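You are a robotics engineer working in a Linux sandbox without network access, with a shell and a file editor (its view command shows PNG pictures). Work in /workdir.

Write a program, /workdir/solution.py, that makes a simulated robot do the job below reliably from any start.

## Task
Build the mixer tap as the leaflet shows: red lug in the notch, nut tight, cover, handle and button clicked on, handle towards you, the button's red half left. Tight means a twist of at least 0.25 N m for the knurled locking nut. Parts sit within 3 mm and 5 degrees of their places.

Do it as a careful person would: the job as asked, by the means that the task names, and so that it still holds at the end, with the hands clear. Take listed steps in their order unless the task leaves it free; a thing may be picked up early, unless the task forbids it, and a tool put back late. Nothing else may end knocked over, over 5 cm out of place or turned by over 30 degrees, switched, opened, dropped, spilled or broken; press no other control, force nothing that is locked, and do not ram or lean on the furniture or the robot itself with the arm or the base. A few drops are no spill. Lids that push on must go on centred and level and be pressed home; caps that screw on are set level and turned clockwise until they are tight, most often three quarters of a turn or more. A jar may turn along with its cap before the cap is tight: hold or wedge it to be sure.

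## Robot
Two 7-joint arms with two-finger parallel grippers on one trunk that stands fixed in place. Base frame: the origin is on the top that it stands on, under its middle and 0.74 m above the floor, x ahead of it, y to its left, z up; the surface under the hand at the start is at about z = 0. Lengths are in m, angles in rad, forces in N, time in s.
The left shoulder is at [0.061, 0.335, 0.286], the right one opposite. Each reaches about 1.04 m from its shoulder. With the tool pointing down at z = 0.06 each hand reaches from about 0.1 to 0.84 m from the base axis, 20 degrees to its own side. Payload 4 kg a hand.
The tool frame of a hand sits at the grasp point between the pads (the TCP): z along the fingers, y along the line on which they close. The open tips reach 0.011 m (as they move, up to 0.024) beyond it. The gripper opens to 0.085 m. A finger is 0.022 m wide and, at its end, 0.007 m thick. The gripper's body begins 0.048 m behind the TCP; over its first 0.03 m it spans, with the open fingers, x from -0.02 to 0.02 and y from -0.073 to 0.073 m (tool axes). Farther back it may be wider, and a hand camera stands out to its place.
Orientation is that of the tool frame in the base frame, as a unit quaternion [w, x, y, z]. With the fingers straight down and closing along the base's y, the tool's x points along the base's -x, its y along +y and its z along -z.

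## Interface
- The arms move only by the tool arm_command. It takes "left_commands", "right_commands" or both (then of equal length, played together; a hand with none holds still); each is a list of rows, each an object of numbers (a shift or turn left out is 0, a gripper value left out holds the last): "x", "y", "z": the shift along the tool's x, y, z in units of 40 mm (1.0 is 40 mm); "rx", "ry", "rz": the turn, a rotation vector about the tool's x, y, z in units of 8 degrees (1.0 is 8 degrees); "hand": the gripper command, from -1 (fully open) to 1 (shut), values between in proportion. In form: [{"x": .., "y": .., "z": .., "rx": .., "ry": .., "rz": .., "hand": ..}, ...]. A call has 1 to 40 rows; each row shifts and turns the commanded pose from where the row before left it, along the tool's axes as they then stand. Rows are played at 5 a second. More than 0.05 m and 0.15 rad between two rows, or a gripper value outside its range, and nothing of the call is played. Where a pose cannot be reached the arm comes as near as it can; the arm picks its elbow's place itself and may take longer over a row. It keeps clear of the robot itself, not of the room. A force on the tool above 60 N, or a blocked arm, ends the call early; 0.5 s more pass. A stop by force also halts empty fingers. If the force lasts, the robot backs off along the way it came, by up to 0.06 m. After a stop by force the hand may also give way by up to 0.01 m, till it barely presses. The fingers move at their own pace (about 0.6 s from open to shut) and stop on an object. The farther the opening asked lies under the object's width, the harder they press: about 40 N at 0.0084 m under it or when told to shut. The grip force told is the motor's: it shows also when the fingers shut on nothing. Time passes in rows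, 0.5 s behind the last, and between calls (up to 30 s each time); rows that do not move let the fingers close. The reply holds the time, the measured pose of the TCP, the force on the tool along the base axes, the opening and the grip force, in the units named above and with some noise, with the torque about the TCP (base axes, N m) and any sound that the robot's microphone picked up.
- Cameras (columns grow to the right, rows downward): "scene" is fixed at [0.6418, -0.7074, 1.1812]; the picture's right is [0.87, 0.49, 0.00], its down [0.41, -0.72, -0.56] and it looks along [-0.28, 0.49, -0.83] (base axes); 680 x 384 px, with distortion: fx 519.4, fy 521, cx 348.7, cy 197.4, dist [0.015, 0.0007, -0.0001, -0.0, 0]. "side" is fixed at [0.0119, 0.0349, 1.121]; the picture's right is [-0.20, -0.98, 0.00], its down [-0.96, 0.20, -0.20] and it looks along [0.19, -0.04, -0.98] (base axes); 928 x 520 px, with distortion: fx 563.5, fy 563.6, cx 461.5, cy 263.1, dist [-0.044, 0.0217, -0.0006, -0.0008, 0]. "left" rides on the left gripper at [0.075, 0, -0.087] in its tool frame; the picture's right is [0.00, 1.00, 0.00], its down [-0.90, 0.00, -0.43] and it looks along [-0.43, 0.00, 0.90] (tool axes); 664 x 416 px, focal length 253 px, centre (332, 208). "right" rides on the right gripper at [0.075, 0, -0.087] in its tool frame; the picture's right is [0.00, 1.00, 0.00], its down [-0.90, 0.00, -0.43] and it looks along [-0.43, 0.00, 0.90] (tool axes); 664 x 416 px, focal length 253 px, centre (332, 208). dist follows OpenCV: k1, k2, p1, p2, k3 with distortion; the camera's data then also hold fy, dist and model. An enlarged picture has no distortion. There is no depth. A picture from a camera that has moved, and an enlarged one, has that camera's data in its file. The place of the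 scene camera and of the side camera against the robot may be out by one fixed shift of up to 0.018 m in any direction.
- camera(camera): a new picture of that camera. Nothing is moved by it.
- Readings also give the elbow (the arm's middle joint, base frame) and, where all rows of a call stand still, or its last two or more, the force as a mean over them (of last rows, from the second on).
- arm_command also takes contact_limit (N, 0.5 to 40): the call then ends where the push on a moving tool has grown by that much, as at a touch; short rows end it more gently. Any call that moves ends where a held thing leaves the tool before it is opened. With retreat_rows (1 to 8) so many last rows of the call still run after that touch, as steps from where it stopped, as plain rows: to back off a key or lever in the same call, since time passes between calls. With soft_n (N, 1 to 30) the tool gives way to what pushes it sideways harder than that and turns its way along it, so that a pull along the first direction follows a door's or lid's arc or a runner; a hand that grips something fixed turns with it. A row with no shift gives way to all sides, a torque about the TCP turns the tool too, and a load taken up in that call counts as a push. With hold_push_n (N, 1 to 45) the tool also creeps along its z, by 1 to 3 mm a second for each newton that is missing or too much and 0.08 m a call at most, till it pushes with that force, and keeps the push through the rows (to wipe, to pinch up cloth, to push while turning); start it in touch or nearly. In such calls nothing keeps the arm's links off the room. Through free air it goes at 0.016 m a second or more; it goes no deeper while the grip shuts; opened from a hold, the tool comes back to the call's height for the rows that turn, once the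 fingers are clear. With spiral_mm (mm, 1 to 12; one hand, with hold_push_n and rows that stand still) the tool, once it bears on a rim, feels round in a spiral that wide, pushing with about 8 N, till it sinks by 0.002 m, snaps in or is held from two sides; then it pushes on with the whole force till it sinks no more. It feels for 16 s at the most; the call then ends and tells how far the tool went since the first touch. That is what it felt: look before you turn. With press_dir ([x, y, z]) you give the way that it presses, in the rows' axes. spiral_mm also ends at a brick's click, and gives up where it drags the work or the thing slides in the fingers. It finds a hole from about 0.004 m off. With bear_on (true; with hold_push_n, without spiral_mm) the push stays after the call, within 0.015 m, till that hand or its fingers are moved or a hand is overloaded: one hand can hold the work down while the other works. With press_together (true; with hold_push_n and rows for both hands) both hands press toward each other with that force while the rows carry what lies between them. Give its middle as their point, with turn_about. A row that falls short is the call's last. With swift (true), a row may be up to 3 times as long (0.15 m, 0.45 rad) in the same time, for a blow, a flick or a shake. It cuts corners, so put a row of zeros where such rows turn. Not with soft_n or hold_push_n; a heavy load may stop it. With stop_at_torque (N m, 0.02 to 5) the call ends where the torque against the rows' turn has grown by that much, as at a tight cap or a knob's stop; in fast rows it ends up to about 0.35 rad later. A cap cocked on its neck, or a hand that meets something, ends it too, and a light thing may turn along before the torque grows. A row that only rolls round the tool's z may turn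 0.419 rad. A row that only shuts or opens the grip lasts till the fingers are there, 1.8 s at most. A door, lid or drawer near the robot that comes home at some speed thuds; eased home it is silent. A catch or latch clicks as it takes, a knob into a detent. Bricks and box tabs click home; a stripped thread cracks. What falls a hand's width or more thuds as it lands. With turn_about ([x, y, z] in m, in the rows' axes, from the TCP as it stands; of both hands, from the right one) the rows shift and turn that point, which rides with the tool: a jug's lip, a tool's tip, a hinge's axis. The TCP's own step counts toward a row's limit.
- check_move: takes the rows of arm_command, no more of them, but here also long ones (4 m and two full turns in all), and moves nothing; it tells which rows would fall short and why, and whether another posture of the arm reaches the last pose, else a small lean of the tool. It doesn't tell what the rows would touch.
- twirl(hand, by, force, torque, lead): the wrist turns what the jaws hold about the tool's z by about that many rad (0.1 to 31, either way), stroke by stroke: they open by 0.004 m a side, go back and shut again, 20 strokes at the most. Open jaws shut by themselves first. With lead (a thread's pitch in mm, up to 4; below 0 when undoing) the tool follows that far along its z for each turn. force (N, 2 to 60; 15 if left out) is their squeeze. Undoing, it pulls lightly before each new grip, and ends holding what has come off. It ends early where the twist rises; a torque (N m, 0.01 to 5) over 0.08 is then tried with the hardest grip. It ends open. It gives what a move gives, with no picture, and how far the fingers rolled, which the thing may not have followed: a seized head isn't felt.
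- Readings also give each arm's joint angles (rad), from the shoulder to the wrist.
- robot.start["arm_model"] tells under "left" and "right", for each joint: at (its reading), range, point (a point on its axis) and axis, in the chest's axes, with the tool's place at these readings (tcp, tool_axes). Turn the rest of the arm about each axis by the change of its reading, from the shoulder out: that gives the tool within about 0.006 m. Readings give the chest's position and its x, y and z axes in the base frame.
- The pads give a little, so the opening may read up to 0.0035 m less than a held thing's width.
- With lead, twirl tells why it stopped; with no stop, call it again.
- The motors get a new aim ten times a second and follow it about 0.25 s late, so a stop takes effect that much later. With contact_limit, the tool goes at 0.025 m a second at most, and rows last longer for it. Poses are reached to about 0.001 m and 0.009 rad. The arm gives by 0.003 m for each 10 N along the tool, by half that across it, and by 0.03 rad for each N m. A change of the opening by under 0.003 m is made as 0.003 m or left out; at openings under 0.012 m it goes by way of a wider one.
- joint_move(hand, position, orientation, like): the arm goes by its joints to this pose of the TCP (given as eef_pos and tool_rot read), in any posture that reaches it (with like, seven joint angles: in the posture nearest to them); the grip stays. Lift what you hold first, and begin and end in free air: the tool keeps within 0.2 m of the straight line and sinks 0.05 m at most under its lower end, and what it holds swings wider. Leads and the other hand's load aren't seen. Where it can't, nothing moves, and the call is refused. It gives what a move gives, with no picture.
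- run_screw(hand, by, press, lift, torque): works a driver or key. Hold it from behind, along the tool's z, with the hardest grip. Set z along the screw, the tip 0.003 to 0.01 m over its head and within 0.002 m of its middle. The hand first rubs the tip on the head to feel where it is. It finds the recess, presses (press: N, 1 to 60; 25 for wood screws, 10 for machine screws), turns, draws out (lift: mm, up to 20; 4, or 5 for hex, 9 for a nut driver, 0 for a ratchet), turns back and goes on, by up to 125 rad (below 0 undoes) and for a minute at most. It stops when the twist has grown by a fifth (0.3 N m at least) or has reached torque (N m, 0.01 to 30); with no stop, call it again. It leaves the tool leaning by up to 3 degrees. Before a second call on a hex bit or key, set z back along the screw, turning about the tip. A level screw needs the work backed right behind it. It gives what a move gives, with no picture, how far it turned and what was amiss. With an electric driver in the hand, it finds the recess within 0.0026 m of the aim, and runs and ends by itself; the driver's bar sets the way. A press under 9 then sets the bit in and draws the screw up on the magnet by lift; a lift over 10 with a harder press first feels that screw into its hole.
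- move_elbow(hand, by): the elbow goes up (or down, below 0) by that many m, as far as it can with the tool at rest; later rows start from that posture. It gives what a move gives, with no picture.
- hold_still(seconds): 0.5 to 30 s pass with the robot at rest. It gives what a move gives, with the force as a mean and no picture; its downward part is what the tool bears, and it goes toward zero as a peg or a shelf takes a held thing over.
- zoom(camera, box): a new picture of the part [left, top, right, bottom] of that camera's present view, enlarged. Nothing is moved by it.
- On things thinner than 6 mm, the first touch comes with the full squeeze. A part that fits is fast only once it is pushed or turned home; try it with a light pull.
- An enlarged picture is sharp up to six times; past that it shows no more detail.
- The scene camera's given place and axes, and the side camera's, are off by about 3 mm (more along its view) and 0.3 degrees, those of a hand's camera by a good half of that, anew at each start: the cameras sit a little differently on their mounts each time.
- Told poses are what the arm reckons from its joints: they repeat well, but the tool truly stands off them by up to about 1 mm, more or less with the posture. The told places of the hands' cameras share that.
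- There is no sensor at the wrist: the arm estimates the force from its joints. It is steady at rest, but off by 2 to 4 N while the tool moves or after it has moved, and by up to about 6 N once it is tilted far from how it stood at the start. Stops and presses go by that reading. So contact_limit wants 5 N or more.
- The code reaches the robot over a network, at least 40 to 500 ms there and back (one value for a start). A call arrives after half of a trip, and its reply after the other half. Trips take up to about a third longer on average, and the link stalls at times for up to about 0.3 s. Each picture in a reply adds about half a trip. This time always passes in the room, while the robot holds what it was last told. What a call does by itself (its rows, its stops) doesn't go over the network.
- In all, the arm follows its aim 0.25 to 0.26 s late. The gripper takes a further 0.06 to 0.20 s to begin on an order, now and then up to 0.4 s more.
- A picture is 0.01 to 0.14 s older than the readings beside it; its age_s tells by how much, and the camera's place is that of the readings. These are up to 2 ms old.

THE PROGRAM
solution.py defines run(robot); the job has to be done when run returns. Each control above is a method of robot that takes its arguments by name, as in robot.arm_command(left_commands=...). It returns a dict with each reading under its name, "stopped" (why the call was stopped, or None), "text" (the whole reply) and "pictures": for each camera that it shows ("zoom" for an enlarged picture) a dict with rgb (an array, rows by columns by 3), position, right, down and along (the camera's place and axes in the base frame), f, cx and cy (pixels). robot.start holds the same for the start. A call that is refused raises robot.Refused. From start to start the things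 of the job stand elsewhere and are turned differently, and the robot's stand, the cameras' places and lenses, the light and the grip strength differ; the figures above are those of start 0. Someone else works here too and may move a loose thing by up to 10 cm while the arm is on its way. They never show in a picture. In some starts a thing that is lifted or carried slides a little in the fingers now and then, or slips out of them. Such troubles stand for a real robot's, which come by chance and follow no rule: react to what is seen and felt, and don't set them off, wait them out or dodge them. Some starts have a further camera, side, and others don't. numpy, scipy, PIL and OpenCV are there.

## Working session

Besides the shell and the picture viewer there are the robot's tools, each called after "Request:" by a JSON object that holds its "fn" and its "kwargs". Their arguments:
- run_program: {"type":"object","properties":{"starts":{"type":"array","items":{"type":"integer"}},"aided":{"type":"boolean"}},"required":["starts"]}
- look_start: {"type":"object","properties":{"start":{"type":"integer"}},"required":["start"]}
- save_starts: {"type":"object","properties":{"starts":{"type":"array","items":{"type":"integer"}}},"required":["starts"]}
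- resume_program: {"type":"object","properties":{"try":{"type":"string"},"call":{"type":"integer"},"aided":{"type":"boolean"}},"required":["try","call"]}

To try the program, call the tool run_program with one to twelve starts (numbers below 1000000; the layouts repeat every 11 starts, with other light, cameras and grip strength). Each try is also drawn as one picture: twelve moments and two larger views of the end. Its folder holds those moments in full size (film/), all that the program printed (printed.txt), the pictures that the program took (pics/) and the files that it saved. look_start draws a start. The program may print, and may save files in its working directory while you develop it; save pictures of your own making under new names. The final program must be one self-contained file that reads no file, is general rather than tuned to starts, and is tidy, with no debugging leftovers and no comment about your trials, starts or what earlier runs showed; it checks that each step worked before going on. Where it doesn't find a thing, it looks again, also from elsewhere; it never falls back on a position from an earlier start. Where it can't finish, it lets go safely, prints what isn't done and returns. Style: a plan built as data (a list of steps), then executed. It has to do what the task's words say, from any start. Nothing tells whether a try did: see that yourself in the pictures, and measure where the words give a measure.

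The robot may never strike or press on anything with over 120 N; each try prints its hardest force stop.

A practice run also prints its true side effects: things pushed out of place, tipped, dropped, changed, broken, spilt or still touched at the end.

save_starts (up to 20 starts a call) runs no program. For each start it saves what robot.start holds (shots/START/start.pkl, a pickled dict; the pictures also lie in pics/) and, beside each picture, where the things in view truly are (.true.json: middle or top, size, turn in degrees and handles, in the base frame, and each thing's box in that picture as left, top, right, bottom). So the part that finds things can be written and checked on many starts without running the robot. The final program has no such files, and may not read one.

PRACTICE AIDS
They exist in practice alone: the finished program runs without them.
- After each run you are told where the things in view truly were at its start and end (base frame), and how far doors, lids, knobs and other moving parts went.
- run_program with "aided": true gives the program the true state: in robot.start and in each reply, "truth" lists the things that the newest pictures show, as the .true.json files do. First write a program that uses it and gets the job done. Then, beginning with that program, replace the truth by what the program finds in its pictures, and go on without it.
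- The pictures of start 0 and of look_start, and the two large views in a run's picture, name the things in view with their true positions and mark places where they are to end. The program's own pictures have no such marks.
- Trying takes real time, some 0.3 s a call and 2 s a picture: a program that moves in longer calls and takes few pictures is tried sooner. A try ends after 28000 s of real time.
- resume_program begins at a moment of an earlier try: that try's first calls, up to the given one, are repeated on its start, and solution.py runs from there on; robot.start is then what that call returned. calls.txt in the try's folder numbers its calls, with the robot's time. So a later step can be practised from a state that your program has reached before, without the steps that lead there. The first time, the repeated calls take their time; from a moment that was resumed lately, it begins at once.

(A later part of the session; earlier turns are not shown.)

```bash
cd /workdir; cat src/80_hands.py
```

```text
# ---------------------------------------------------------------- taking parts and putting them down

SQUEEZE = 12 * MM
LOOK_BACK, HOVER = 70 * MM, 12 * MM
CLEAR_OF_PARTS = 0.085
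LOWEST_TCP = 0.09       # below this the palm would meet the top of the tap body


@dataclass
class Load:
    """A part in a hand; held is its pose in the tool frame."""
    arm: Arm
    part: Part
    grip: Grip
    held: np.ndarray
    unfit: bool = False     # it can't be mounted as it is held
    offers: int = 0

    @property
    def pose(self):
        return self.arm.pose @ self.held

    @property
    def tips(self):
        """The height of the fingers' lowest corner in the part's frame, in mm."""
        corners = [(x * MM, 0, tip_reach(self.grip.width * MM)) for x in (-11, 11)]
        return carried(np.linalg.inv(self.held), corners)[:, 2].min() / MM

    def tool(self, poses):
        return poses @ np.linalg.inv(self.held)


class Handler(Seeker):
    """Picks parts up, carries them and lets go of them."""

    def __init__(self, robot, seats):
        super().__init__(robot, seats)
        self.load = None

    def ways_on(self, arm, part, held, turns, start=None):
        """Routes that bring a held part onto the tap at one of the turns: from high above it to its lowest."""
        seat = part.seat
        tools = np.array([arm.tap @ turned(turn) for turn in turns]) @ np.linalg.inv(held)
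        lowest = at_least(raised(tools, seat.home * MM), LOWEST_TCP)
        hover = raised(tools, seat.meets * MM + HOVER)
        poses = np.stack([at_least(raised(hover, 0.04), CARRY_HEIGHT), hover, lowest], axis=1)
        return routes(arm, poses, hand_balls(part.kind.grip.opening), self.pillars(but=part, stack=False), self.room,
                      cargo=carried_balls(held, part.kind.limb_balls), start=start)

    def ways_to(self, tools, hand, pillars, bias):
        """Routes of either arm by a place to look from to the tool poses, and up again; failed grips cost more."""
        look = tools @ frame((0, 0, -LOOK_BACK))
        for failure in self.failures:
            near = np.linalg.norm(tools[:, :3, 3] - failure[:3, 3], axis=1) < 0.02
            bias = bias + 3 * near * (np.abs(tools[:, :3, 1] @ failure[:3, 1]) > 0.9)
        for arm in self.arms:
            poses = np.stack([arm.overhead(look, CARRY_HEIGHT), look, tools, arm.overhead(tools, CARRY_HEIGHT)], axis=1)
            yield from routes(arm, poses, hand, pillars, self.room, bias)[:24]

    def grasps(self, part):
        """Routes to the part, rated by how well the arm can then also bring it to its seat."""
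        grip = part.kind.grip
        grips, leans = grip.poses()
        turns = [part.seat.turn * DEG] if part.kind.marks else YAWS[::4]
        hand, pillars = hand_balls(grip.opening), self.pillars(but=part)
        for route in self.ways_to(part.pose @ grips, hand, pillars, 3 * np.abs(leans)):
            held = np.linalg.inv(grips[route.choice])
            for onward in self.ways_on(route.arm, part, held, turns, route.joints[-1])[:1]:
                yield replace(route, cost=route.cost + onward.cost, choice=grip)

    def rescues(self, part):
        """Routes to a part that lies askew, rated by how near to upright the hand can then set it down."""
        solid, pillars = SOLIDS[part.name], np.vstack([self.pillars(but=part), part.pillars()[1:]])
        for waist in solid.waists:
            (grips, off_centre), hand = waist.poses(), hand_balls(waist.opening)
            spheres = carried_balls(part.pose @ grips, np.vstack([hand, hand_balls(waist.width * MM)]))
            clear = (spheres[..., 2] - TABLE_MARGIN * spheres[..., 3]).min(-1) > (-1.2 if waist.felt else 2) * MM
            clear &= (part.pose @ grips)[:, 2, 2] < -0.2
            if clear.any():
                tools, landings = part.pose @ grips[clear], solid.landings(grips[clear], hand)
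                leans = np.arccos(-tools[:, 2, 2]) ** 2 + np.arccos(-(landings @ grips[clear])[:, 2, 2]) ** 2
                bias = 12 * np.arccos(landings[:, 2, 2]) + leans + 0.1 * off_centre[clear]
                yield from (replace(route, choice=waist) for route in self.ways_to(tools, hand, pillars, bias))

    def approach(self, part):
        """Goes to above the part; where no usual grip gets at it, it counts as askew."""
        if part.pose is None:
            self.find_again(part)
        if not part.askew:
            with suppress(Setback):
                return self.take(self.grasps(part))
        with suppress(Setback):
            part.askew = True
            return self.take(self.rescues(part))
        part.lose(part.pose[:3, 3])
        raise Setback(f"no hand gets at the {part.name}")

    def fetch(self, part):
        """Takes the part so that it can be mounted; one that lies askew is first set upright."""
        for _ in range(6):
            route = self.approach(part)
            load = Load(route.arm, part, route.choice, np.linalg.solve(route.poses[2], part.pose), unfit=part.askew)
            load.arm.set_opening(load.grip.opening)
            load.arm.move(route.poses[1])
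            if part.askew:
                load.arm.settle(route.poses[2] @ frame((0, 0, -0.045)))
                self.grasp(load)
                self.set_down()
            elif self.look_closely(load.arm, part):
                back = min(0.045, (part.kind.height - load.grip.tips + 4) * MM)
                load.arm.settle(load.tool(part.pose) @ frame((0, 0, -back)))
                if self.still_there(load.arm, part):
                    return self.grasp(load)
            elif part.pose is None:
                self.failures.append(route.poses[2])
        raise Setback(f"the {part.name} isn't where it was seen")

    def grasp(self, load):
        """Goes the last bit by feel, shuts the fingers on the part and lifts it."""
        arm, part, grip = load.arm, load.part, load.grip
        goal = load.tool(part.pose)
        self.failures.append(goal)
        if grip.felt and part.askew:
            arm.line(raised(goal, 3 * MM), step=4 * MM, contact_limit=6)
        arm.line(raised(goal, -4 * MM * grip.felt), step=(2 if grip.felt else 4) * MM, contact_limit=6)
        short = (arm.pose[2, 3] - goal[2, 3]) / MM
        if short > 2.5 + part.askew:
            arm.line(arm.aim @ frame((0, 0, -0.04)))
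            part.lose(part.pose[:3, 3])
            raise Setback(f"the fingers met something on their way to the {part.name}")
        if short < -2:
            arm.line(raised(goal, -0.5 * MM))
        arm.set_opening(grip.width * MM - SQUEEZE)
        load.held = np.linalg.solve(arm.pose, part.pose)
        self.load, part.pose = load, None
        arm.loaded, arm.cargo = True, carried_balls(load.held, part.kind.limb_balls)
        self.feel_hold()
        arm.line(raised(arm.aim, 0.035), step=8 * MM)
        self.feel_hold()
        self.failures.pop()

    def low_way(self, goal, lift, extra_turn):
        """Tool poses that take the load straight to above the goal, just clear of loose parts and of the tap."""
        start, shares = self.load.pose, np.linspace(0, 1, 16)
        turn = Rotation.from_matrix(goal[:3, :3] @ start[:3, :3].T).as_rotvec()
        places = np.linspace(start[:3, 3], goal[:3, 3], len(shares))
        from_tap = np.linalg.norm(places[:, :2] - self.tap[:2, 3], axis=1)
        over_tap = max(self.stack_height(), self.load.part.seat.meets * MM) + HOVER + 5 * MM
        places[:, 2] = lift + np.interp(from_tap, (0.07, 0.2), (over_tap, CLEAR_OF_PARTS))
        turns = spin(2, extra_turn * shares) @ Rotation.from_rotvec(np.outer(shares, turn)).as_matrix()
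        return self.load.tool(np.array([frame(*each) for each in zip(places, turns @ start[:3, :3])]))

    def carry(self, choices):
        """Takes the load to above the second pose of one of the routes; if it can, low enough not to fall far."""
        load, arm, kind = self.load, self.load.arm, self.load.part.seat.kind
        ways = list(product(choices[:8], (0, 0.04, 0.09), (0, -2 * np.pi, 2 * np.pi)))
        if ways:
            paths = np.array([self.low_way(route.poses[1] @ load.held, lift, turn) for route, lift, turn in ways])
            rims = np.vstack([circle(kind.radius - 6, height, 10) for height in (6, kind.height - 6)]) * MM
            moving = np.vstack([hand_balls(arm.opening), arm.cargo, carried_balls(load.held, balls(rims, 6 * MM))])
            bias = np.array([route.cost - choices[0].cost + 8 * lift + 0.05 * abs(turn) for route, lift, turn in ways])
            for path in routes(arm, paths, moving, self.pillars(), self.room, bias)[:5]:
                route = ways[path.choice][0]
                if path.cost < 4 and np.abs(path.joints[0] - arm.joints).max() < 2:
                    self.make_way(arm, np.vstack([path.joints[::3], route.joints[1:]]))
                    if "fall short" not in arm.check([*path.poses, *route.poses[1:]]):
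                        arm.follow(path.poses)
                        return route
        return self.take(choices)

    def feel_hold(self):
        """Checks by the opening that the part is between the fingers, and as it was taken."""
        load, width = self.load, self.load.grip.width * MM
        if load.arm.opening < max(width - SQUEEZE, 0) + 1.5 * MM:
            raise Dropped(f"the {load.part.name} isn't in the fingers")
        if not load.unfit and not -4.5 * MM < load.arm.opening - width < 3 * MM:
            load.unfit = True
            raise Setback(f"the {load.part.name} has turned in the fingers")

    def look_at_load(self):
        """Renews the part's pose in the hand; returns by how much it had shifted."""
        self.feel_hold()
        load, kind = self.load, self.load.part.seat.kind
        view = load.arm.zoom(carried(load.pose, kind.top)[0], (kind.radius + (24 if kind.limb else 12)) * MM)
        pose, quality = gripped(view, kind, load.pose, load.arm.pose)
        shift = apart(pose, load.pose)[0]
        if quality < 0.35:
            raise Setback(f"the {kind.name} isn't clear to see in the fingers")
        load.held = np.linalg.solve(load.arm.pose, pose)
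        return shift

    def let_go(self, mounted):
        load, self.load = self.load, None
        load.arm.loaded, load.arm.cargo = False, NO_BALLS
        load.part.pose, load.part.mounted = load.part.seat.on(load.arm.tap) if mounted else load.pose, mounted
        load.arm.set_opening(load.grip.opening)

    def set_down(self, reserved=NO_BALLS):
        """Sets the load on bare table, away from the reserved balls: upright, or as near to that as the hand can."""
        load, kind = self.load, self.load.part.seat.kind
        arm, pillars, hand = load.arm, np.vstack([self.pillars(), pillars_of(reserved)]), hand_balls(load.grip.opening)
        landing = SOLIDS[kind.name].landings(np.linalg.inv(load.held)[None], hand)[0]
        dx, dy, turn = grid(*[np.arange(-0.3, 0.31, 0.03)] * 2, YAWS[::3])
        spots = np.column_stack([load.pose[0, 3] + dx, load.pose[1, 3] + dy, np.zeros(len(dx))])
        space = np.minimum(self.room.gaps(balls(spots, 0)), np.min([beside(spots, each) for each in pillars], axis=0))
        chosen = np.flatnonzero(space > kind.radius * MM + 0.035)
        stands = np.reshape([frame(spots[index], spin(2, turn[index])) for index in chosen], (-1, 4, 4))
        tools = load.tool(stands @ landing)
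        bias = (4 * np.hypot(dx, dy)[chosen] + 25 * np.maximum(0.1 - space[chosen], 0)
                + 0.3 * np.abs(tools[:, :3, 1] - arm.aim[:3, 1]).sum(-1))
        route = self.carry(routes(arm, np.stack([arm.overhead(tools, CARRY_HEIGHT), tools], axis=1),
                                  hand, pillars, self.room, bias, arm.cargo))
        arm.move(raised(route.poses[1], 0.025), step=0.025)
        arm.line(raised(route.poses[1], -3 * MM), step=2 * MM, contact_limit=6)
        self.let_go(mounted=False)
        load.part.kind, load.part.pose = kind, route.poses[1] @ load.held
        if load.unfit:
            load.part.lose(load.part.pose[:3, 3])
        arm.line(arm.aim @ frame((0, 0, -0.05)), step=0.01)

    def recover(self, setback, part):
        """After a setback: notes where a dropped part left the hand, and starts afresh with one that doesn't go on."""
        load = self.load
        if load and isinstance(setback, Dropped):
            over_tap = np.linalg.norm((load.pose - self.tap)[:2, 3]) < 0.015
            self.let_go(mounted=over_tap)
            if not over_tap:
                load.part.lose(load.pose[:3, 3])
        elif load and (load.unfit or load.offers > 1):
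            self.set_down()
        elif isinstance(setback, Misplaced) and not (part.clicked or part.covered):
            part.misfits += 1
            if part.misfits % 2 == 0:
                part.mounted, part.askew = False, True
```

```bash
cd /workdir; cat src/10_head.py src/40_arm.py src/50_room.py src/60_mover.py
```

```text
"""Builds the mixer tap of the leaflet with two arms and their hand cameras.

Poses are 4x4 matrices in the base frame. A part's own frame has its origin in the middle of its
underside, z along its axis and x towards its mark: the lug, the spout's nose, the lever, the red half.
"""
from contextlib import suppress
from dataclasses import dataclass, replace
from functools import cached_property
from itertools import islice, pairwise, product
from operator import attrgetter, itemgetter

import cv2
import numpy as np
from scipy.optimize import least_squares
from scipy.spatial.transform import Rotation

MM = 1e-3
DEG = np.pi / 180
UP = np.array([0.0, 0.0, 1.0])


class Setback(Exception):
    """A move or a check failed; the step may be tried again."""


class Dropped(Setback):
    """The part isn't in the fingers any more."""


class Misplaced(Setback):
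    """The part is on the tap, but not in its place."""


class Missing(Setback):
    """A thing wasn't seen from anywhere."""


# ---------------------------------------------------------------- geometry

def frame(position=(0, 0, 0), rotation=np.eye(3)):
    pose = np.eye(4)
    pose[:3, :3], pose[:3, 3] = rotation, position
    return pose


def twist(six):
    """The pose for a shift (first three values) and a rotation vector (last three)."""
    return frame(six[:3], Rotation.from_rotvec(six[3:]).as_matrix())


def spin(axis, angle):
    """Rotation matrices about axis 0, 1 or 2, for one angle or an array of them."""
    angle = np.asarray(angle, float)
    i, j = (axis + 1) % 3, (axis + 2) % 3
    matrix = np.zeros(angle.shape + (3, 3))
    matrix[..., axis, axis] = 1
    matrix[..., i, i] = matrix[..., j, j] = np.cos(angle)
    matrix[..., j, i], matrix[..., i, j] = np.sin(angle), -np.sin(angle)
    return matrix


def turned(angle, axis=2):
    return frame(rotation=spin(axis, angle))


def raised(pose, height):
    return frame(UP * height) @ pose


def at_least(poses, height):
    lifted = np.array(poses)
    lifted[..., 2, 3] = np.maximum(lifted[..., 2, 3], height)
    return lifted


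def carried(pose, points):
    return np.atleast_2d(points) @ np.swapaxes(pose[..., :3, :3], -1, -2) + pose[..., None, :3, 3]


def unit(vectors):
    return vectors / np.maximum(np.linalg.norm(vectors, axis=-1, keepdims=True), 1e-12)


def wrapped(angle, period=2 * np.pi):
    return (angle + period / 2) % period - period / 2


def heading(pose):
    return np.arctan2(pose[1, 0], pose[0, 0])


def tilt(pose):
    return np.arccos(np.clip(pose[2, 2], -1, 1))


def apart(a, b):
    """Distance and angle between two poses."""
    return np.linalg.norm(a[:3, 3] - b[:3, 3]), Rotation.from_matrix(a[:3, :3].T @ b[:3, :3]).magnitude()


def halfway(a, b):
    return frame((a[:3, 3] + b[:3, 3]) / 2, Rotation.from_matrix([a[:3, :3], b[:3, :3]]).mean().as_matrix())


def circle(radius, height=0.0, count=72):
    angles = np.linspace(0, 2 * np.pi, count, endpoint=False)
    return np.column_stack([radius * np.cos(angles), radius * np.sin(angles), np.full(count, height)])


def hands_down(places, yaws, pitches=0.0):
    """Poses of the tool pointing down, its camera on the side of the yaw; the pitch leans the wrist away from it."""
    rotations = spin(2, yaws) @ np.diag([1.0, -1.0, -1.0]) @ spin(1, pitches)
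    poses = np.zeros(np.broadcast_shapes(rotations.shape[:-2], np.shape(places)[:-1]) + (4, 4))
    poses[..., :3, :3], poses[..., :3, 3], poses[..., 3, 3] = rotations, places, 1
    return poses


def grid(*values):
    """Every combination of the values, one array for each."""
    return [axis.ravel() for axis in np.meshgrid(*values, indexing="ij")]


# ---------------------------------------------------------------- arms

CAMERA = frame((0.075, 0, -0.087), np.column_stack([(0, 1, 0), (-0.903, 0, -0.4297), (-0.4297, 0, 0.903)]))
CAMERA_F, CAMERA_SIZE = 252.7, np.array([664, 416])
FULL_OPENING = 0.085
NO_BALLS = np.zeros((0, 4))
SWIVELS = np.array([0.0, 0.45, -0.45, 0.9, -0.9])


def tip_reach(opening):
    """How far the finger tips stand beyond the TCP; they swing forward as they close."""
    return np.sqrt(0.0575 ** 2 - (opening / 2 - 0.0055) ** 2) - 0.033


def balls(places, radius):
    places = np.asarray(places, float)
    return np.concatenate([places, np.broadcast_to(radius, places.shape[:-1])[..., None]], axis=-1)


def carried_balls(pose, local):
    return balls(carried(pose, local[:, :3]), local[:, 3])


def hand_balls(opening):
    """Balls (x, y, z, radius) in the tool frame that cover the fingers, the camera and the wrist."""
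    tip, pad = tip_reach(opening) / MM, opening / 2 / MM
    finger = [(x, pad + 3.5, tip - back, 4) for x in (-7, 0, 7) for back in (4, 13)]
    finger += [(0, pad + 10, tip - 29, 11), (0, pad + 14, tip - 47, 15), (0, 43 + pad / 4, -63, 20), (0, 18, -66, 20)]
    rest = [(0, 0, -100, 40), (0, 0, -140, 46), (0, 0, -195, 46), (0, 0, -250, 48), (0, 0, -310, 55),
            (75, 0, -87, 27), (58, 22, -150, 28), (58, -22, -150, 28)]
    return np.vstack([finger, np.multiply(finger, (1, -1, 1, 1)), rest]) * MM


class Arm:
    """One arm: its kinematics, its moves and its camera."""

    def __init__(self, robot, name, readings):
        self.robot, self.name, self.readings = robot, name, readings
        self.aim, self.mount, self.tap = self.pose, np.zeros(6), None
        self.loaded, self.cargo, self.clicks = False, NO_BALLS, 0
        self.gain = colour_gain(robot.start["pictures"][name]["rgb"], np.ones(3))
        model = robot.start["arm_model"][name]
        points, axes = np.array(model["point"] + [model["tcp"]]), unit(np.array(model["axis"]))
        for joint, angle in enumerate(model["at"]):
            undo = Rotation.from_rotvec(-angle * axes[joint])
            points[joint + 1:] = undo.apply(points[joint + 1:] - points[joint]) + points[joint]
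            axes[joint + 1:] = axes[joint + 1:] @ undo.as_matrix().T
        self.signs, self.range = np.round(axes.sum(1)), np.array(model["range"])
        self.shoulder = np.append(points[0, :2], points[1, 2]) + readings["chest position"]
        self.lengths = np.diff(points[[1, 3, 5, 7], 2])

    def reading(self, name):
        return np.array(self.readings[f"{self.name}_{name}"], float)

    @property
    def pose(self):
        return frame(self.reading("eef_pos"), Rotation.from_quat(np.roll(self.reading("tool_rot"), -1)).as_matrix())

    @property
    def opening(self):
        return float(self.reading("gripper_width"))

    @property
    def joints(self):
        return self.reading("joint angles")

    def chain(self, joints):
        """Elbow, wrist and tool pose for joint angles."""
        angles, rotation, place, places = joints * self.signs, np.eye(3), self.shoulder, []
        for link, length in enumerate(self.lengths):
            rotation = rotation @ spin(2, angles[..., 2 * link]) @ spin(1, angles[..., 2 * link + 1])
            place = place + length * rotation[..., 2]
            places.append(place)
        tool = np.zeros(place.shape[:-1] + (4, 4))
        tool[..., :3, :3], tool[..., :3, 3], tool[..., 3, 3] = rotation @ spin(2, angles[..., 6] + np.pi), place, 1
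        return places[0], places[1], tool

    def link_balls(self, joints):
        """Balls (x, y, z, radius) along the upper arm and the forearm."""
        elbow, wrist, _ = self.chain(joints)
        places = [self.shoulder + (elbow - self.shoulder) * share for share in (0.4, 0.6, 0.8, 1)]
        places += [elbow + (wrist - elbow) * share for share in (0.25, 0.5, 0.75)]
        return balls(np.stack(places, axis=-2), 0.06)

    def all_balls(self, joints):
        hand = carried_balls(self.chain(joints)[2], np.vstack([hand_balls(self.opening), self.cargo]))
        return np.concatenate([self.link_balls(joints), hand], axis=-2)

    def solve(self, poses, swivel):
        """Joint angles for poses at a swivel of the upper arm, and how far they stay from the joints' ends."""
        upper, fore, hand = self.lengths
        x, y, z = np.moveaxis(poses[..., :3, 3] - hand * poses[..., :3, 2] - self.shoulder, -1, 0)
        bend = np.arccos(np.clip((x * x + y * y + z * z - upper ** 2 - fore ** 2) / (2 * upper * fore), -1, 1))
        out, along = fore * np.sin(bend), upper + fore * np.cos(bend)
        square = x * x + y * y - (out * np.sin(swivel)) ** 2
        ahead = np.sqrt(np.maximum(square, 0))
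        pan = wrapped(np.arctan2(y, x) - np.arctan2(out * np.sin(swivel), ahead))
        lift = np.arctan2(ahead, z) - np.arctan2(out * np.cos(swivel), along)
        forearm = spin(2, pan) @ spin(1, lift) @ spin(2, swivel) @ spin(1, bend)
        rest = np.swapaxes(forearm, -1, -2) @ poses[..., :3, :3] @ spin(2, np.pi)
        side = np.where(rest[..., 0, 2] < 0, -1, 1)
        joints = self.signs * np.stack(np.broadcast_arrays(
            pan, lift, swivel, bend, np.arctan2(side * rest[..., 1, 2], side * rest[..., 0, 2]),
            side * np.arccos(np.clip(rest[..., 2, 2], -1, 1)),
            np.arctan2(side * rest[..., 2, 1], -side * rest[..., 2, 0])), axis=-1)
        slack = np.minimum(joints - self.range[:, 0], self.range[:, 1] - joints).min(-1)
        return joints, np.where(square > 0, np.minimum(slack, bend - 0.25), -1)

    def overhead(self, poses, height):
        """The poses raised to the height, and drawn towards the shoulder where they would be out of reach."""
        lifted = at_least(poses, height)
        wrist = lifted[..., :3, 3] - self.lengths[2] * lifted[..., :3, 2] - self.shoulder
        reach = np.sqrt(np.maximum((self.lengths[:2].sum() - 0.02) ** 2 - wrist[..., 2:] ** 2, 0))
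        beyond = np.linalg.norm(wrist[..., :2], axis=-1, keepdims=True) - reach
        lifted[..., :2, 3] -= unit(wrist[..., :2]) * np.clip(beyond, 0, 0.1)
        return lifted

    def call(self, control, **arguments):
        reply = getattr(self.robot, control)(**arguments)
        self.readings.update(reply)
        self.clicks += any(word in str(reply.get("heard")) for word in ("snap", "click"))
        if self.loaded and "left the tool" in (reply["stopped"] or ""):
            self.aim = self.pose
            raise Dropped("the part slipped out of the fingers")
        return reply

    @staticmethod
    def rows(start, goal, step, angle_step=0.14):
        """Rows of arm_command that lead from the start straight to the goal."""
        distance, angle = apart(start, goal)
        count = max(1, int(np.ceil(max(distance / step, angle / angle_step))))
        turn = Rotation.from_matrix(start[:3, :3].T @ goal[:3, :3]).as_rotvec() / count
        shift = start[:3, :3].T @ (goal[:3, 3] - start[:3, 3]) / count
        return [dict(zip(("x", "y", "z", "rx", "ry", "rz"),
                         np.append(Rotation.from_rotvec(-row * turn).apply(shift) / 0.04, turn / (8 * DEG)).tolist()))
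                for row in range(count)]

    def play(self, rows, **options):
        return self.call("arm_command", **{f"{self.name}_commands": rows}, **options)

    def line(self, goal, step=0.035, **options):
        """Moves straight to the goal; returns why the move stopped early, or None."""
        step = max(step, apart(self.aim, goal)[0] / 39.5)
        stopped = self.play(self.rows(self.aim, goal, step), **options)["stopped"]
        distance, angle = apart(self.pose, goal)
        short = not options and (distance > 4 * MM or angle > 2 * DEG)
        self.aim = self.pose if stopped or short else goal
        return stopped or ("the arm fell short" if short else None)

    def move(self, goal, **options):
        stopped = self.line(goal, **options)
        if stopped:
            raise Setback(stopped)

    def follow(self, poses):
        """Passes through the poses without a halt."""
        rows = [row for start, goal in zip([self.aim, *poses], poses) for row in self.rows(start, goal, 0.03)]
        for first in range(0, len(rows), 40):
            stopped = self.play(rows[first:first + 40])["stopped"]
            if stopped:
                self.aim = self.pose
                raise Setback(stopped)
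        self.aim = poses[-1]

    def check(self, poses):
        """The robot's verdict on the straight ways from pose to pose."""
        rows = [row for start, goal in zip([self.aim, *poses], poses) for row in self.rows(start, goal, 4, 7)]
        return self.robot.check_move(**{f"{self.name}_commands": rows})["text"]

    def settle(self, goal):
        """Goes to the goal and takes out the error that the readings show."""
        self.move(goal, step=0.02)
        for _ in range(2):
            distance, angle = apart(self.pose, goal)
            if distance < 0.8 * MM and angle < 0.6 * DEG:
                break
            self.line(halfway(self.aim, goal @ np.linalg.inv(self.pose) @ self.aim))

    def swing(self, goal, joints):
        """Goes to the goal by the joints; tells whether the robot took the order."""
        quaternion = np.roll(Rotation.from_matrix(goal[:3, :3]).as_quat(), 1)
        try:
            stopped = self.call("joint_move", hand=self.name, position=goal[:3, 3].tolist(),
                                orientation=quaternion.tolist(), like=np.asarray(joints).tolist())["stopped"]
        except self.robot.Refused:
            return False
        self.aim = self.pose if stopped else goal
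        return True

    def feel_round(self, force):
        """Presses down in a small spiral, till what the hand holds sinks in."""
        self.play([{"z": 0.0}] * 2, hold_push_n=force, spiral_mm=4, press_dir=(-self.aim[2, :3]).tolist())
        self.aim = self.pose

    def twirl(self, angle, pitch, torque):
        """Screws on what is between the fingers; returns why that ended, or None if it keeps turning."""
        stopped = None
        while angle > 0 and not stopped:
            stopped = self.call("twirl", hand=self.name, by=15, lead=pitch, torque=torque)["stopped"]
            self.aim, angle = self.pose, angle - 15
        return stopped

    def set_opening(self, opening):
        self.play([{"hand": float(np.clip(1 - 2 * opening / FULL_OPENING, -1, 1))}])

    def picture(self):
        picture = self.robot.camera(camera=self.name)["pictures"][self.name]
        self.gain = colour_gain(picture["rgb"], self.gain)
        return View.of(picture, self.mount, self.gain)

    def enlarged(self, middle, half):
        middle = np.clip(middle, half, CAMERA_SIZE - half)
        box = np.round(np.append(middle - half, middle + half)).astype(int).tolist()
        return View.of(self.robot.zoom(camera=self.name, box=box)["pictures"]["zoom"], self.mount, self.gain)

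    def tiles(self):
        """Enlarged pictures that together cover the view above the fingers' joints."""
        return [self.enlarged(CAMERA_SIZE * middle, CAMERA_SIZE * 0.175)
                for middle in product((0.175, 0.5, 0.825), (0.175, 0.5))]

    def zoom(self, point, radius):
        """An enlarged picture of the ball of this radius around the point."""
        local = np.linalg.solve(self.pose @ CAMERA, np.append(point, 1))[:3]
        middle = CAMERA_SIZE / 2 + CAMERA_F * local[:2] / local[2]
        half = CAMERA_SIZE / 2 * np.clip(CAMERA_F * radius * np.linalg.norm(local) / local[2] ** 2 / 208, 1 / 6, 1)
        return self.enlarged(middle, half)


# ---------------------------------------------------------------- the room, and routes through it

def pillar(place, radius, low, high, direction=0.0, reach=(0.0, 0.0)):
    """An upright cylinder; reach draws it out along and across the direction, into a box with round corners."""
    return [place[0], place[1], (low + high) / 2, radius, (high - low) / 2, direction, *reach]


def pillars_of(spheres):
    spheres = np.reshape(spheres, (-1, 4))
    return np.column_stack([spheres, 0.8 * spheres[:, 3], np.zeros((len(spheres), 3))])


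TABLE_MARGIN = 1.25     # balls of the hand keep this many radii above the table
MAST = np.array([pillar((0, 0), 0.05, 0, 0.08), pillar((-0.1, 0), 0.07, 0.76, 0.9),
                 pillar((-0.016, 0), 0.012, 0.075, 0.11, reach=(0.076, 0.016))]
                + [pillar((-0.266 * (z - 0.1), 0), 0.027, z - 0.02, z + 0.02) for z in np.arange(0.12, 0.74, 0.04)])


def beside(places, obstacle):
    """How far the places are from a pillar, seen from above."""
    x, y, _, radius, _, direction, length, width = obstacle
    local = (places[..., :2] - (x, y)) @ spin(2, direction)[:2, :2]
    beyond = np.maximum(np.abs(local) - (length, width), 0)
    return np.hypot(beyond[..., 0], beyond[..., 1]) - radius


def gaps(spheres, pillars):
    """The clearance of each ball from the nearest pillar."""
    nearest = np.full(spheres.shape[:-1], np.inf)
    for obstacle in pillars:
        aside, above = beside(spheres, obstacle), np.abs(spheres[..., 2] - obstacle[2]) - obstacle[4]
        outside = np.hypot(np.maximum(aside, 0), np.maximum(above, 0))
        nearest = np.minimum(nearest, outside + np.minimum(np.maximum(aside, above), 0))
    return nearest - spheres[..., 3]


def crowding(spheres, clearances, margin=0.008):
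    """A cost for balls that come near something; it is about 1 for each that touches."""
    return (np.maximum(1 - clearances / (margin + 0.5 * spheres[..., 3]), 0) ** 2).sum(-1)


def hindrance(spheres, pillars, margin=0.008):
    clearances = gaps(spheres, pillars)
    return np.where(clearances.min(-1) > -2 * MM, crowding(spheres, clearances, margin), np.inf)


class Room:
    """How high unknown things may stand: wherever a camera saw bare table, its line of sight was free."""
    CELL, CORNER, SHAPE = 5 * MM, np.array([-0.4, -0.85]), (260, 360)
    LEVELS = np.array([0.0, 0.02, 0.04, 0.07, 0.11, 0.16, 0.22])

    def __init__(self):
        self.cells = self.CORNER + self.CELL * np.moveaxis(np.indices(self.SHAPE), 0, -1)
        self.free = np.zeros(self.LEVELS.shape + self.SHAPE, bool)
        self.known = np.zeros(self.SHAPE, bool)
        self.distances = np.zeros(self.free.shape, np.float32)

    def add(self, view):
        bare = cv2.morphologyEx((view.bare > 0.5).astype(np.uint8), cv2.MORPH_OPEN, np.ones((3, 3)))
        for index, level in enumerate(self.LEVELS):
            self.free[index:] |= view.sample(bare, view.project(balls(self.cells, level))) > 0

    def leave_out(self, pillars):
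        """Works out the distances to unknown things, which are all but these."""
        for obstacle in pillars:
            self.known |= beside(self.cells, obstacle) < 12 * MM
        for index, free in enumerate(self.free):
            self.distances[index] = self.CELL * cv2.distanceTransform(np.uint8(self.known | free), cv2.DIST_L2, 3)

    def cell(self, places):
        return np.clip(np.round((places[..., :2] - self.CORNER) / self.CELL).astype(int), 0, np.array(self.SHAPE) - 1)

    def gaps(self, spheres):
        cell = self.cell(spheres)
        level = np.maximum(np.searchsorted(self.LEVELS, spheres[..., 2] - 0.7 * spheres[..., 3]) - 1, 0)
        return self.distances[level, cell[..., 0], cell[..., 1]] - spheres[..., 3]

    def doubt(self, spheres):
        """A cost for balls in or near space that was never seen to be free; high up, only walls can be there."""
        near = np.clip(1 - self.gaps(spheres) / (0.008 + 0.5 * spheres[..., 3]), 0, 2) ** 2
        return (near * np.where(spheres[..., 2] > 0.28, 0.03, 0.25)).sum(-1)


@dataclass
class Route:
    """Tool poses that one arm can pass through in straight lines, and its joint angles there."""
    arm: Arm
    poses: np.ndarray
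    joints: np.ndarray
    cost: float
    choice: object


def routes(arm, poses, hand, pillars, room, bias=0.0, cargo=NO_BALLS, start=None):
    """Rates choices of pose sequences (choices by poses by 4 by 4); returns the feasible ones, best first."""
    start = arm.joints if start is None else start
    joints, slack = (np.stack(values) for values in zip(*(arm.solve(poses, swivel) for swivel in SWIVELS)))
    feasible = (slack.min(-1) > 0.04) & (np.abs(np.diff(joints, axis=2)).max((2, 3), initial=0) < 2)
    cost = np.where(feasible, 4 * np.maximum(0.35 - slack.min(-1), 0) + 0.8 * SWIVELS[:, None] ** 2 + bias, np.inf)
    cost += 0.06 * np.abs(joints[:, :, 0] - start).max(-1)
    cost[feasible] += hindrance(arm.link_balls(joints[feasible]), pillars).max(-1, initial=0)
    joints, cost = joints[cost.argmin(0), np.arange(len(poses))], cost.min(0)
    feasible = np.isfinite(cost)
    spheres = carried_balls(poses[feasible], np.vstack([hand, cargo]))
    cost[feasible] += (hindrance(spheres, pillars) + room.doubt(spheres)).max(-1, initial=0)
    cost[feasible] += np.where((spheres[..., 2] < spheres[..., 3] - 5 * MM).any((1, 2)), np.inf, 0)
    if len(cargo):
        swings = arm.chain(np.linspace(start, joints[feasible, 0], 16, axis=1))[2]
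        cost[feasible] += hindrance(carried_balls(swings, cargo), pillars, margin=0.03).max(-1, initial=0)
    return [Route(arm, poses[choice], joints[choice], cost[choice], choice)
            for choice in np.argsort(cost) if np.isfinite(cost[choice])]


# ---------------------------------------------------------------- moving about

CARRY_HEIGHT, PARK_HEIGHT = 0.29, 0.37
YAWS = np.arange(0, 360, 15) * DEG


class Mover:
    """Takes either arm to a place, with the other one out of its way."""

    def __init__(self, robot):
        self.robot, readings = robot, dict(robot.start)
        self.arms = [Arm(robot, name, readings) for name in ("left", "right")]
        self.worker, self.room = self.arms[0], Room()
        self.frame_parts = np.vstack([MAST] + [
            [pillar(arm.shoulder, 0.05, 0, 0.2), pillar(arm.shoulder, 0.065, 0.2, 0.34),
             pillar(arm.shoulder - [0.025, 0, 0], 0.04, 0, 0.12)] for arm in self.arms])
        for arm in self.arms:
            self.room.add(View.of(robot.start["pictures"][arm.name], arm.mount, arm.gain))
        self.room.leave_out(self.frame_parts)

    def other(self, arm):
        return self.arms[arm is self.arms[0]]

    def rise(self, arm, height=CARRY_HEIGHT):
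        for _ in range(2):
            if arm.aim[2, 3] < height - 0.005:
                arm.line(arm.overhead(arm.aim, height), step=0.025)

    def make_way(self, arm, joints):
        """Parks the other arm if it is near this one at any of these joint angles."""
        spheres = arm.all_balls(joints)
        idle, busy = self.other(arm), pillars_of(spheres[spheres[..., 3] > 5 * MM])
        if gaps(idle.all_balls(idle.joints), busy).min() > 0.05:
            return
        self.rise(idle)
        radius, azimuth, turn = grid((0.17, 0.23, 0.3), np.arange(-120, 121, 20) * DEG, YAWS[::3])
        places = idle.shoulder * [1, 1, 0] + np.column_stack([radius * np.cos(azimuth), radius * np.sin(azimuth),
                                                              np.full(len(radius), PARK_HEIGHT)])
        poses, hand = hands_down(places, azimuth + turn)[:, None], hand_balls(idle.opening)
        nearness = hindrance(carried_balls(poses[:, 0], hand), busy, margin=0.1)
        places = routes(idle, poses, hand, np.vstack([self.frame_parts, busy]), self.room, nearness)[:60]
        places.sort(key=lambda each: each.cost + 3 * hindrance(idle.link_balls(each.joints[0]), busy, 0.12))
        for route in places:
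            if idle.swing(route.poses[0], route.joints[0]):
                return

    def go(self, route):
        """Swings the arm to the route's first pose; tells whether it is there and can go on from there."""
        arm = route.arm
        self.rise(arm)
        self.make_way(arm, np.vstack([np.linspace(arm.joints, route.joints[0], 6)[1:], route.joints[1:]]))
        if "no clear posture" in arm.check(route.poses[-1:]) or not arm.swing(route.poses[0], route.joints[0]):
            return False
        return apart(arm.pose, route.poses[0])[0] < 0.005 and "fall short" not in arm.check(route.poses)

    def take(self, choices):
        """Follows the first of the routes that the robot accepts up to its first pose."""
        for route in sorted(choices, key=lambda choice: choice.cost)[:30]:
            if self.go(route):
                self.worker = route.arm
                return route
        raise Setback("no way there is clear")
```

```bash
cd /workdir; cat src/70_scout.py src/75_seeker.py
```

```text
# ---------------------------------------------------------------- knowing where things are

STATIONS = (((0.25, -0.14), 180), ((0.25, -0.14), 0), ((0.27, 0.26), 180), ((0.27, 0.26), 0))
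MORE_STATIONS = (((0.2, 0.45), 0), ((0.12, 0.17), 0), ((0.12, -0.17), 0), ((0.25, -0.45), 0), ((0.25, 0.05), 90),
                 ((0.25, 0.05), -90), ((0.42, 0.45), 180), ((0.42, -0.35), 180), ((0.38, 0.05), 180),
                 ((0.0, 0.17), 90), ((0.0, -0.17), -90), ((0.1, 0.55), -90), ((0.1, -0.55), 90))
STATION_HEIGHT = 0.36


@dataclass(frozen=True, eq=False)
class Seat:
    """Where a part goes: the heights of its underside (mm) as it meets the tap and when home, and its turn."""
    kind: Kind
    meets: float
    home: float
    turn: float = 0
    press: float = 45       # the opening of the fingers when their tips press it down

    def on(self, tap):
        return raised(tap @ turned(self.turn * DEG), self.home * MM)


@dataclass(eq=False)
class Part:
    """What is known of one part."""
    seat: Seat
    kind: Kind
    pose: np.ndarray = None         # None while it is held or lost
    last_place: np.ndarray = None
    mounted: bool = False
    clicked: bool = False
    covered: bool = False           # by the parts above it
    askew: bool = False             # it lies in none of the ways that KINDS describes
    misfits: int = 0

    @property
    def name(self):
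        return self.kind.name

    def lose(self, place):
        self.pose, self.last_place, self.mounted, self.askew = None, place, False, False

    def pillars(self):
        if self.pose is None:
            return np.zeros((0, 8))
        ends = carried(self.pose, [(0, 0, 0), (0, 0, self.kind.height * MM)])
        radius = self.kind.radius * MM + np.linalg.norm(np.diff(ends[:, :2], axis=0)) / 2
        return np.vstack([pillar(ends.mean(0), radius, *np.sort(ends[:, 2])),
                          pillars_of(carried_balls(self.pose, self.kind.limb_balls))])


class Scout(Mover):
    """Finds the tap and the parts."""

    def __init__(self, robot, seats):
        super().__init__(robot)
        self.parts, self.tap = {seat: Part(seat, seat.kind) for seat in seats}, None
        self.woodwork, self.brackets = [], []
        self.failures = []      # tool poses at which a grip didn't get the part

    def loose(self):
        return [part for part in self.parts.values() if not part.mounted]

    def unseen(self):
        return [part for part in self.loose() if part.pose is None]

    def things(self, but=None, stack=True):
        """The tap's body and the parts; without the stack, only the limbs of what is mounted."""
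        with_body = stack and self.tap is not None
        body = [pillar(self.tap[:3, 3], BODY.radius * MM, 0, BODY.height * MM)] if with_body else []
        return np.vstack(body + [part.pillars()[int(part.mounted and not stack):]
                                 for part in self.parts.values() if part is not but])

    def pillars(self, but=None, stack=True):
        return np.vstack([self.frame_parts, *self.woodwork, *self.brackets, self.things(but, stack)])

    def stack_height(self):
        tops = [part.seat.home + part.kind.height for part in self.parts.values() if part.mounted]
        return max([BODY.height, *tops]) * MM

    def look_down(self, place, yaw):
        """A view from above at a station, by whichever arm gets there best."""
        dx, dy, turn = grid((0, -0.04, 0.04), (0, -0.04, 0.04), np.array([0, -15, 15, -40, 40]) * DEG)
        poses = hands_down(np.column_stack([place[0] + dx, place[1] + dy, np.full(len(dx), STATION_HEIGHT)]),
                           yaw * DEG + turn)[:, None]
        hand, bias = hand_balls(FULL_OPENING), 10 * np.hypot(dx, dy) + 2 * np.abs(turn)
        arm = self.take(route for arm in self.arms
                        for route in routes(arm, poses, hand, self.frame_parts, self.room, bias)).arm
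        if arm.opening < FULL_OPENING - 5 * MM:
            arm.set_opening(FULL_OPENING)
        wide = arm.picture()
        self.room.add(wide)
        return View.from_above([wide] + arm.tiles())

    def scour(self, stations):
        """Yields the view from each station that can be reached, once the loose parts that show have been noted."""
        found = [Sighting(part.kind, part.pose, 0.55, part.pose[:3, 3] + UP)
                 for part in self.loose() if part.pose is not None]
        for station in stations:
            try:
                view = self.look_down(*station)
            except Setback:
                continue
            names = [part.name for part in self.loose()] + [BODY.name] * (self.tap is None)
            found += [each for each in sightings(view, names) if not self.through_tap(each)]
            self.note(agreed(found, names), view)
            yield view

    def through_tap(self, sighting):
        return (self.tap is not None and sighting.kind is not BODY
                and sighting.miss(carried(self.tap, bar((0, 0, 0.06), (0, 0, 0.12)))) < 15 * MM)

    def note(self, seen, view):
        """Gives each sighting to the tap, or to the nearest loose part of its sort."""
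        waiting = self.loose()
        for sighting in seen:
            if sighting.kind is BODY:
                self.tap = self.facing_robot(sighting.pose, view)
                continue
            part = min((part for part in waiting if part.name == sighting.kind.name),
                       key=lambda part: 0.04 if part.pose is None else apart(part.pose, sighting.pose)[0])
            part.askew &= sighting.pose is part.pose
            part.kind, part.pose = sighting.kind, sighting.pose
            waiting.remove(part)

    @staticmethod
    def facing_robot(pose, view):
        """The tap's frame, its x square to the block's long side and towards the robot: the side of the notch."""
        guesses = [pose @ turned(angle * DEG) for angle in range(0, 180, 2)]
        block, _ = refine([view], BLOCK, scan(view, BLOCK, guesses, 5 * MM), (2 * MM, 2 * MM, MM, 1e-4, 1e-4, 0.05))
        towards = np.arctan2(-pose[1, 3], -pose[0, 3])
        angle = towards + wrapped(heading(block) - towards, np.pi)
        return frame(pose[:3, 3] * [1, 1, 0], spin(2, angle))

    def survey(self):
        """Looks from the first stations, and from more of them while the tap or a part hasn't shown."""
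        for count, _ in enumerate(self.scour(STATIONS + MORE_STATIONS), 1):
            self.note_fixtures()
            if count >= len(STATIONS) and self.tap is not None and not self.unseen():
                return
        if self.tap is None:
            raise Missing(f"not found: {BODY.name}")
        for part in self.unseen():
            part.lose(self.tap[:3, 3])

    def note_fixtures(self):
        """The rest under the thin rings, the tap's block, and the brackets that hold it."""
        self.woodwork = [pillar(part.pose[:3, 3], 3 * MM, 0, height, heading(part.pose), (0.042, width))
                         for part in self.loose() if part.kind.rise == REST_HEIGHT
                         for height, width in ((0.012, 0.013), (0.006, 0.018))]
        if self.tap is not None:
            self.woodwork.append(pillar(self.tap[:3, 3], 3 * MM, 0, 0.03, heading(self.tap), (0.052, 0.072)))
            self.brackets = [pillar(place, 3 * MM, 0, 0.005, heading(self.tap), (0.009, 0.009))
                             for place in carried(self.tap, [(0, -0.085, 0), (0, 0.085, 0)])]
        self.room.leave_out(self.pillars())

    def measure_body(self):
        for arm in self.arms:
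            self.calibrate(arm)
        self.tap[:3, 3] = np.mean([arm.tap[:3, 3] for arm in self.arms], axis=0)

    def calibrate(self, arm):
        """Looks at the body's rim from several sides, to learn how the camera sits and where the arm finds the tap."""
        tour = ((0, CARRY_HEIGHT), (0, 0.15), (55, 0.2), (110, 0.15), (110, 0.25))
        poses = np.array([[hands_down(self.tap[:3, 3] + UP * height, yaw + turn * DEG) for turn, height in tour]
                          for yaw in YAWS])
        route = self.take(routes(arm, poses, hand_balls(FULL_OPENING), self.pillars(), self.room))
        arm.mount, body, cameras, rims = np.zeros(6), self.tap, [], []
        for pose in route.poses:
            arm.move(pose)
            view = arm.zoom(carried(body, BODY.top)[0], 0.036)
            body, quality = sighted(view, BODY, body, 10 * MM)
            if quality > 0.35:
                cameras.append(view.pose)
                rims.append(np.linalg.solve(view.pose, body @ np.append(BODY.top, 1))[:3])
        if len(rims) < 4:
            raise Setback("the rim of the tap body isn't clear to see")
        rims, cameras = np.array(rims), np.array(cameras)

        def misfit(guess):
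            errors = (carried(cameras @ twist(guess[:6]), rims[:, None])[:, 0] - guess[6:]) / (0.002 * rims[:, 2:])
            return np.hstack([errors.ravel(), guess[:3] / (2 * MM), guess[3:6] / 0.003, (guess[8] - BODY.top[2]) / MM])

        fit = least_squares(misfit, np.append(np.zeros(6), self.tap[:3, 3] + BODY.top), x_scale=MM, loss="soft_l1")
        arm.mount, arm.tap = fit.x[:6], frame(fit.x[6:] - BODY.top, self.tap[:3, :3])

    def look_closely(self, arm, part):
        """Renews the part's pose from a close picture; tells whether it lies as it was thought to."""
        before, lay = part.pose, part.kind
        view = arm.zoom(carried(before, lay.top)[0], 0.1 if lay.limb else (lay.radius + 22) * MM)
        flat = before @ np.linalg.inv(lay.stance)
        best = max((lying(view, kind, flat @ kind.stance, 14 * MM) for kind in KINDS if kind.name == lay.name),
                   key=lambda each: each.score)
        if best.score < 0.3:
            part.lose(before[:3, 3])
            return False
        part.kind, part.pose = best.kind, best.pose
        if not lay.marks and abs(wrapped(heading(best.pose) - heading(before))) > np.pi / 2:
            part.pose = part.pose @ turned(np.pi)
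        distance, angle = apart(before, part.pose)
        return best.kind is lay and distance < 16 * MM and angle < 14 * DEG

    @staticmethod
    def still_there(arm, part):
        view = arm.zoom(carried(part.pose, part.kind.top)[0], (part.kind.radius + 22) * MM)
        return refine([view], part.kind.outline, part.pose, (MM, MM, MM, 0.01, 0.01, 0.01))[1] > 0.25

    def stand_over(self, tips, opening, bias=0.0, yaws=YAWS, aside=np.zeros(3)):
        """Sets a hand upright on the tap's axis, or aside from it, with its finger tips at this height."""
        choices = []
        for arm in self.arms:
            tools = hands_down(arm.tap[:3, 3] + aside + UP * (tips + tip_reach(opening)), yaws)
            choices += routes(arm, np.stack([at_least(tools, CARRY_HEIGHT), tools], axis=1), hand_balls(opening),
                              self.pillars(stack=False), self.room, bias + 0.5 * (arm is not self.worker))
        route = self.take(choices)
        route.arm.set_opening(opening)
        route.arm.move(raised(route.poses[1], 0.02))
        route.arm.settle(route.poses[1])
        return route.arm

    def inspect(self, part, from_elsewhere=False):
        """Finds a part on the tap; returns how far it stands above its seat (mm) and is turned from it (degrees)."""
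        seat, arm = part.seat, self.worker
        above = (self.stack_height() if part.covered else max(seat.home + seat.kind.height, BODY.height) * MM) + 0.05
        travel = (seat.meets - seat.home) * MM
        self.rise(arm, above)
        if arm.opening < 50 * MM:
            arm.set_opening(FULL_OPENING)
        for view_number in range(3):
            fresh = (view_number or from_elsewhere) * (np.abs(wrapped(YAWS - heading(arm.aim))) < 1)
            if fresh.any() or part.covered:
                along_limb = part.covered * np.abs(np.cos(YAWS - heading(self.tap)))
                arm = self.stand_over(above, FULL_OPENING, 3 * (fresh + along_limb))
            expected = seat.on(arm.tap)
            view = arm.zoom(carried(raised(expected, 0.6 * travel), seat.kind.top)[0], 0.09 if seat.kind.limb else 0.05)
            pose, quality = (swivelled(view, seat.kind, expected) if part.covered
                             else seated(view, seat.kind, expected, travel + 8 * MM))
            if quality > seat.kind.sure:
                part.kind, part.pose, part.mounted = seat.kind, pose, True
                twisted = wrapped(heading(pose) - heading(expected)) if seat.kind.marks else 0
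                return (pose[2, 3] - expected[2, 3]) / MM, twisted / DEG
        part.lose(self.tap[:3, 3])
        raise Setback(f"the {part.name} isn't to be seen on the tap")


# ---------------------------------------------------------------- finding a part that was lost

MOST_LOOKS = 24
CLEAR_FIT, FAINT_FIT = 0.58, 0.4
WIDE_BERTH = np.array([0, 0, 0, 1, 1, 0, 0, 0]) * 10 * MM       # added to a pillar


@dataclass
class Find:
    """How a part was seen to lie, and how clearly."""
    score: float = 0
    kind: Kind = None
    pose: np.ndarray = None
    askew: bool = True


class Seeker(Scout):
    """Finds a part again that was moved or dropped, whichever way it lies now."""

    def find_parts(self):
        while self.unseen():
            self.find_again(self.unseen()[0])

    def find_again(self, part):
        """Looks on till the part is seen clearly; the longer it has looked, the fainter a fit will do."""
        best, eyes = Find(), []
        for count, spot in enumerate(islice(self.likely_spots(part), MOST_LOOKS)):
            with suppress(Setback):
                best = max(best, self.examine(part.seat.kind, spot, eyes), key=attrgetter("score"))
            if best.score > max(CLEAR_FIT - 0.008 * count, FAINT_FIT):
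                break
        if best.score < FAINT_FIT:
            raise Missing(f"not found: {part.name}")
        part.kind, part.pose, part.askew = best.kind, best.pose, best.askew
        self.room.leave_out(self.pillars())

    def likely_spots(self, part):
        """Goes from station to station and yields the spots that are worth a close look, none more than twice."""
        place, given = part.last_place[:2], []
        towards = np.arctan2(place[1], place[0]) / DEG
        others = sorted(STATIONS + MORE_STATIONS, key=lambda station: np.linalg.norm(station[0] - place))
        over_tap = np.linalg.norm(place - self.tap[:2, 3]) < 0.06
        on_tap = [self.tap[:3, 3] + UP * (self.stack_height() - 0.035)] * int(over_tap)
        for view in self.scour([(place, towards), (place, towards + 180), *others]):
            upright, part.pose = [] if part.pose is None else [part.pose[:3, 3] * [1, 1, 0]], None
            for spot in upright + self.odd_spots(view, part) + on_tap:
                if sum(np.linalg.norm(spot - other) < SPOT_REACH for other in given) < 2:
                    given.append(spot)
                    yield spot

    def odd_spots(self, view, part, count=2):
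        """Places where a view from above shows edges and the part's colour, and nothing is known to stand."""
        small = view.shrunk(1 / 3)
        edged = cv2.dilate(np.linalg.norm(small.directions, axis=-1), np.ones((3, 3))) > 0.8
        pixels = np.argwhere(edged & (SOLIDS[part.name].colour(small.rgb) > 0.5))
        sights = balls([small.on_level(pixels[:, ::-1], height) for height in np.arange(0.003, 0.4, 0.012)], 0)
        known = np.vstack([self.frame_parts, *self.brackets, self.things(),
                           *(pillars_of(arm.all_balls(arm.joints)) for arm in self.arms)])
        new = (self.room.gaps(sights) > 0).all(0)
        new[new] = (gaps(sights[:, new], known) > 4 * MM).all(0)
        marked, spots = np.zeros(edged.shape), []
        distances = np.linalg.norm((sights[0, new, :3] - part.last_place)[:, :2], axis=1)
        marked[tuple(pixels[new].T)] = 0.15 / np.hypot(0.15, distances)
        spread = np.hypot(part.kind.radius, part.kind.height / 2) / 3
        for _ in range(count):
            _, area, _, pixel = cv2.minMaxLoc(cv2.GaussianBlur(marked, (0, 0), spread) * 2 * np.pi * spread ** 2)
            if area > spread:
                spots.append(small.on_level(pixel, 0.02) * [1, 1, 0])
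            cv2.circle(marked, pixel, int(1.5 * spread), 0, -1)
        return spots

    def look_round(self, spot, radius, earlier_eyes):
        """Close views of the spot from three sides, if possible from other places than the earlier ones."""
        height, yaw, turn, side = grid((0.1, 0.14, 0.19), YAWS, np.array([100, 60, 30]) * DEG, range(5))
        places = spot + np.vstack([(0, 0, 0), circle(0.05, count=4)])[side] + UP * height[:, None]
        lifts, turns, halts = np.outer((0.1, 0.05, *[0] * 9), UP), np.append((0, 0), np.linspace(0, 2, 9)), [2, 6, 10]
        poses = hands_down(places[:, None] + lifts, yaw[:, None] + np.outer(turn, turns))
        poses[:, 0] = at_least(poses[:, 0], CARRY_HEIGHT)
        eyes = (poses[:, halts] @ CAMERA)[..., :3, 3]
        hidden = (gaps(balls(np.linspace(spot + UP * 0.05, eyes, 12), 5 * MM), self.things()) < 0).any(0)
        stale = gaps(balls(eyes, 0), pillars_of(balls(np.reshape(earlier_eyes, (-1, 3)), 0.03))) < 0
        bias = 8 * height - 1.5 * turn + 0.5 * (side > 0) + (hidden + 0.4 * stale).sum(-1)
        route = self.take(route for arm in self.arms for route in routes(
            arm, poses, hand_balls(FULL_OPENING), self.pillars() + WIDE_BERTH, self.room,
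            bias + 0.3 * (arm is not self.worker)))
        if route.arm.opening < FULL_OPENING - 5 * MM:
            route.arm.set_opening(FULL_OPENING)
        for pose in route.poses[halts]:
            route.arm.move(pose)
            yield route.arm.zoom(spot + UP * 0.02, radius)

    def supported(self, kind, pose):
        """Tells whether a part in this pose would lie in known space, and on the table or on some known thing."""
        corners = carried(pose, SOLIDS[kind.name].corners)
        nearest = min(corners[:, 2].min(), gaps(balls(corners, 0), np.vstack([self.things(), *self.woodwork])).min())
        return nearest < 8 * MM and self.room.gaps(balls(carried(pose, kind.top / 2), 0))[0] > 0

    def examine(self, kind, spot, eyes):
        """Fits a part that lies on the spot or up to some 35 mm above it; adds the camera's places to eyes."""
        views = list(self.look_round(spot, 0.105 if kind.limb else kind.radius * MM + 0.045, eyes))
        eyes += [view.eye for view in views]
        tube = np.append(self.tap[:2, 3], [min(self.stack_height(), BODY.height * MM), 0.022])
        pose, quality = tumbled(views, kind, spot, spot[2] + np.arange(3) * 0.014, tube, self.things())
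        if quality < FAINT_FIT or not self.supported(kind, pose):
            return Find()
        if any(apart(pose, failure)[0] < 0.045 for failure in self.failures):
            quality = max(quality - 0.1, FAINT_FIT)
        flat = frame(pose[:3, 3] * [1, 1, 0], spin(2, heading(pose)))
        usual = max((lying(view, lay, flat @ lay.stance, 3 * MM)
                     for lay in KINDS if lay.name == kind.name for view in views), key=attrgetter("score"))
        alike = apart(usual.pose, pose)[0] < 4 * MM and usual.pose[:3, 2] @ pose[:3, 2] > np.cos(8 * DEG)
        if alike and usual.score > 0.3:
            return Find(max(quality, usual.score), usual.kind, usual.pose, askew=False)
        return Find(quality, kind, pose)
```

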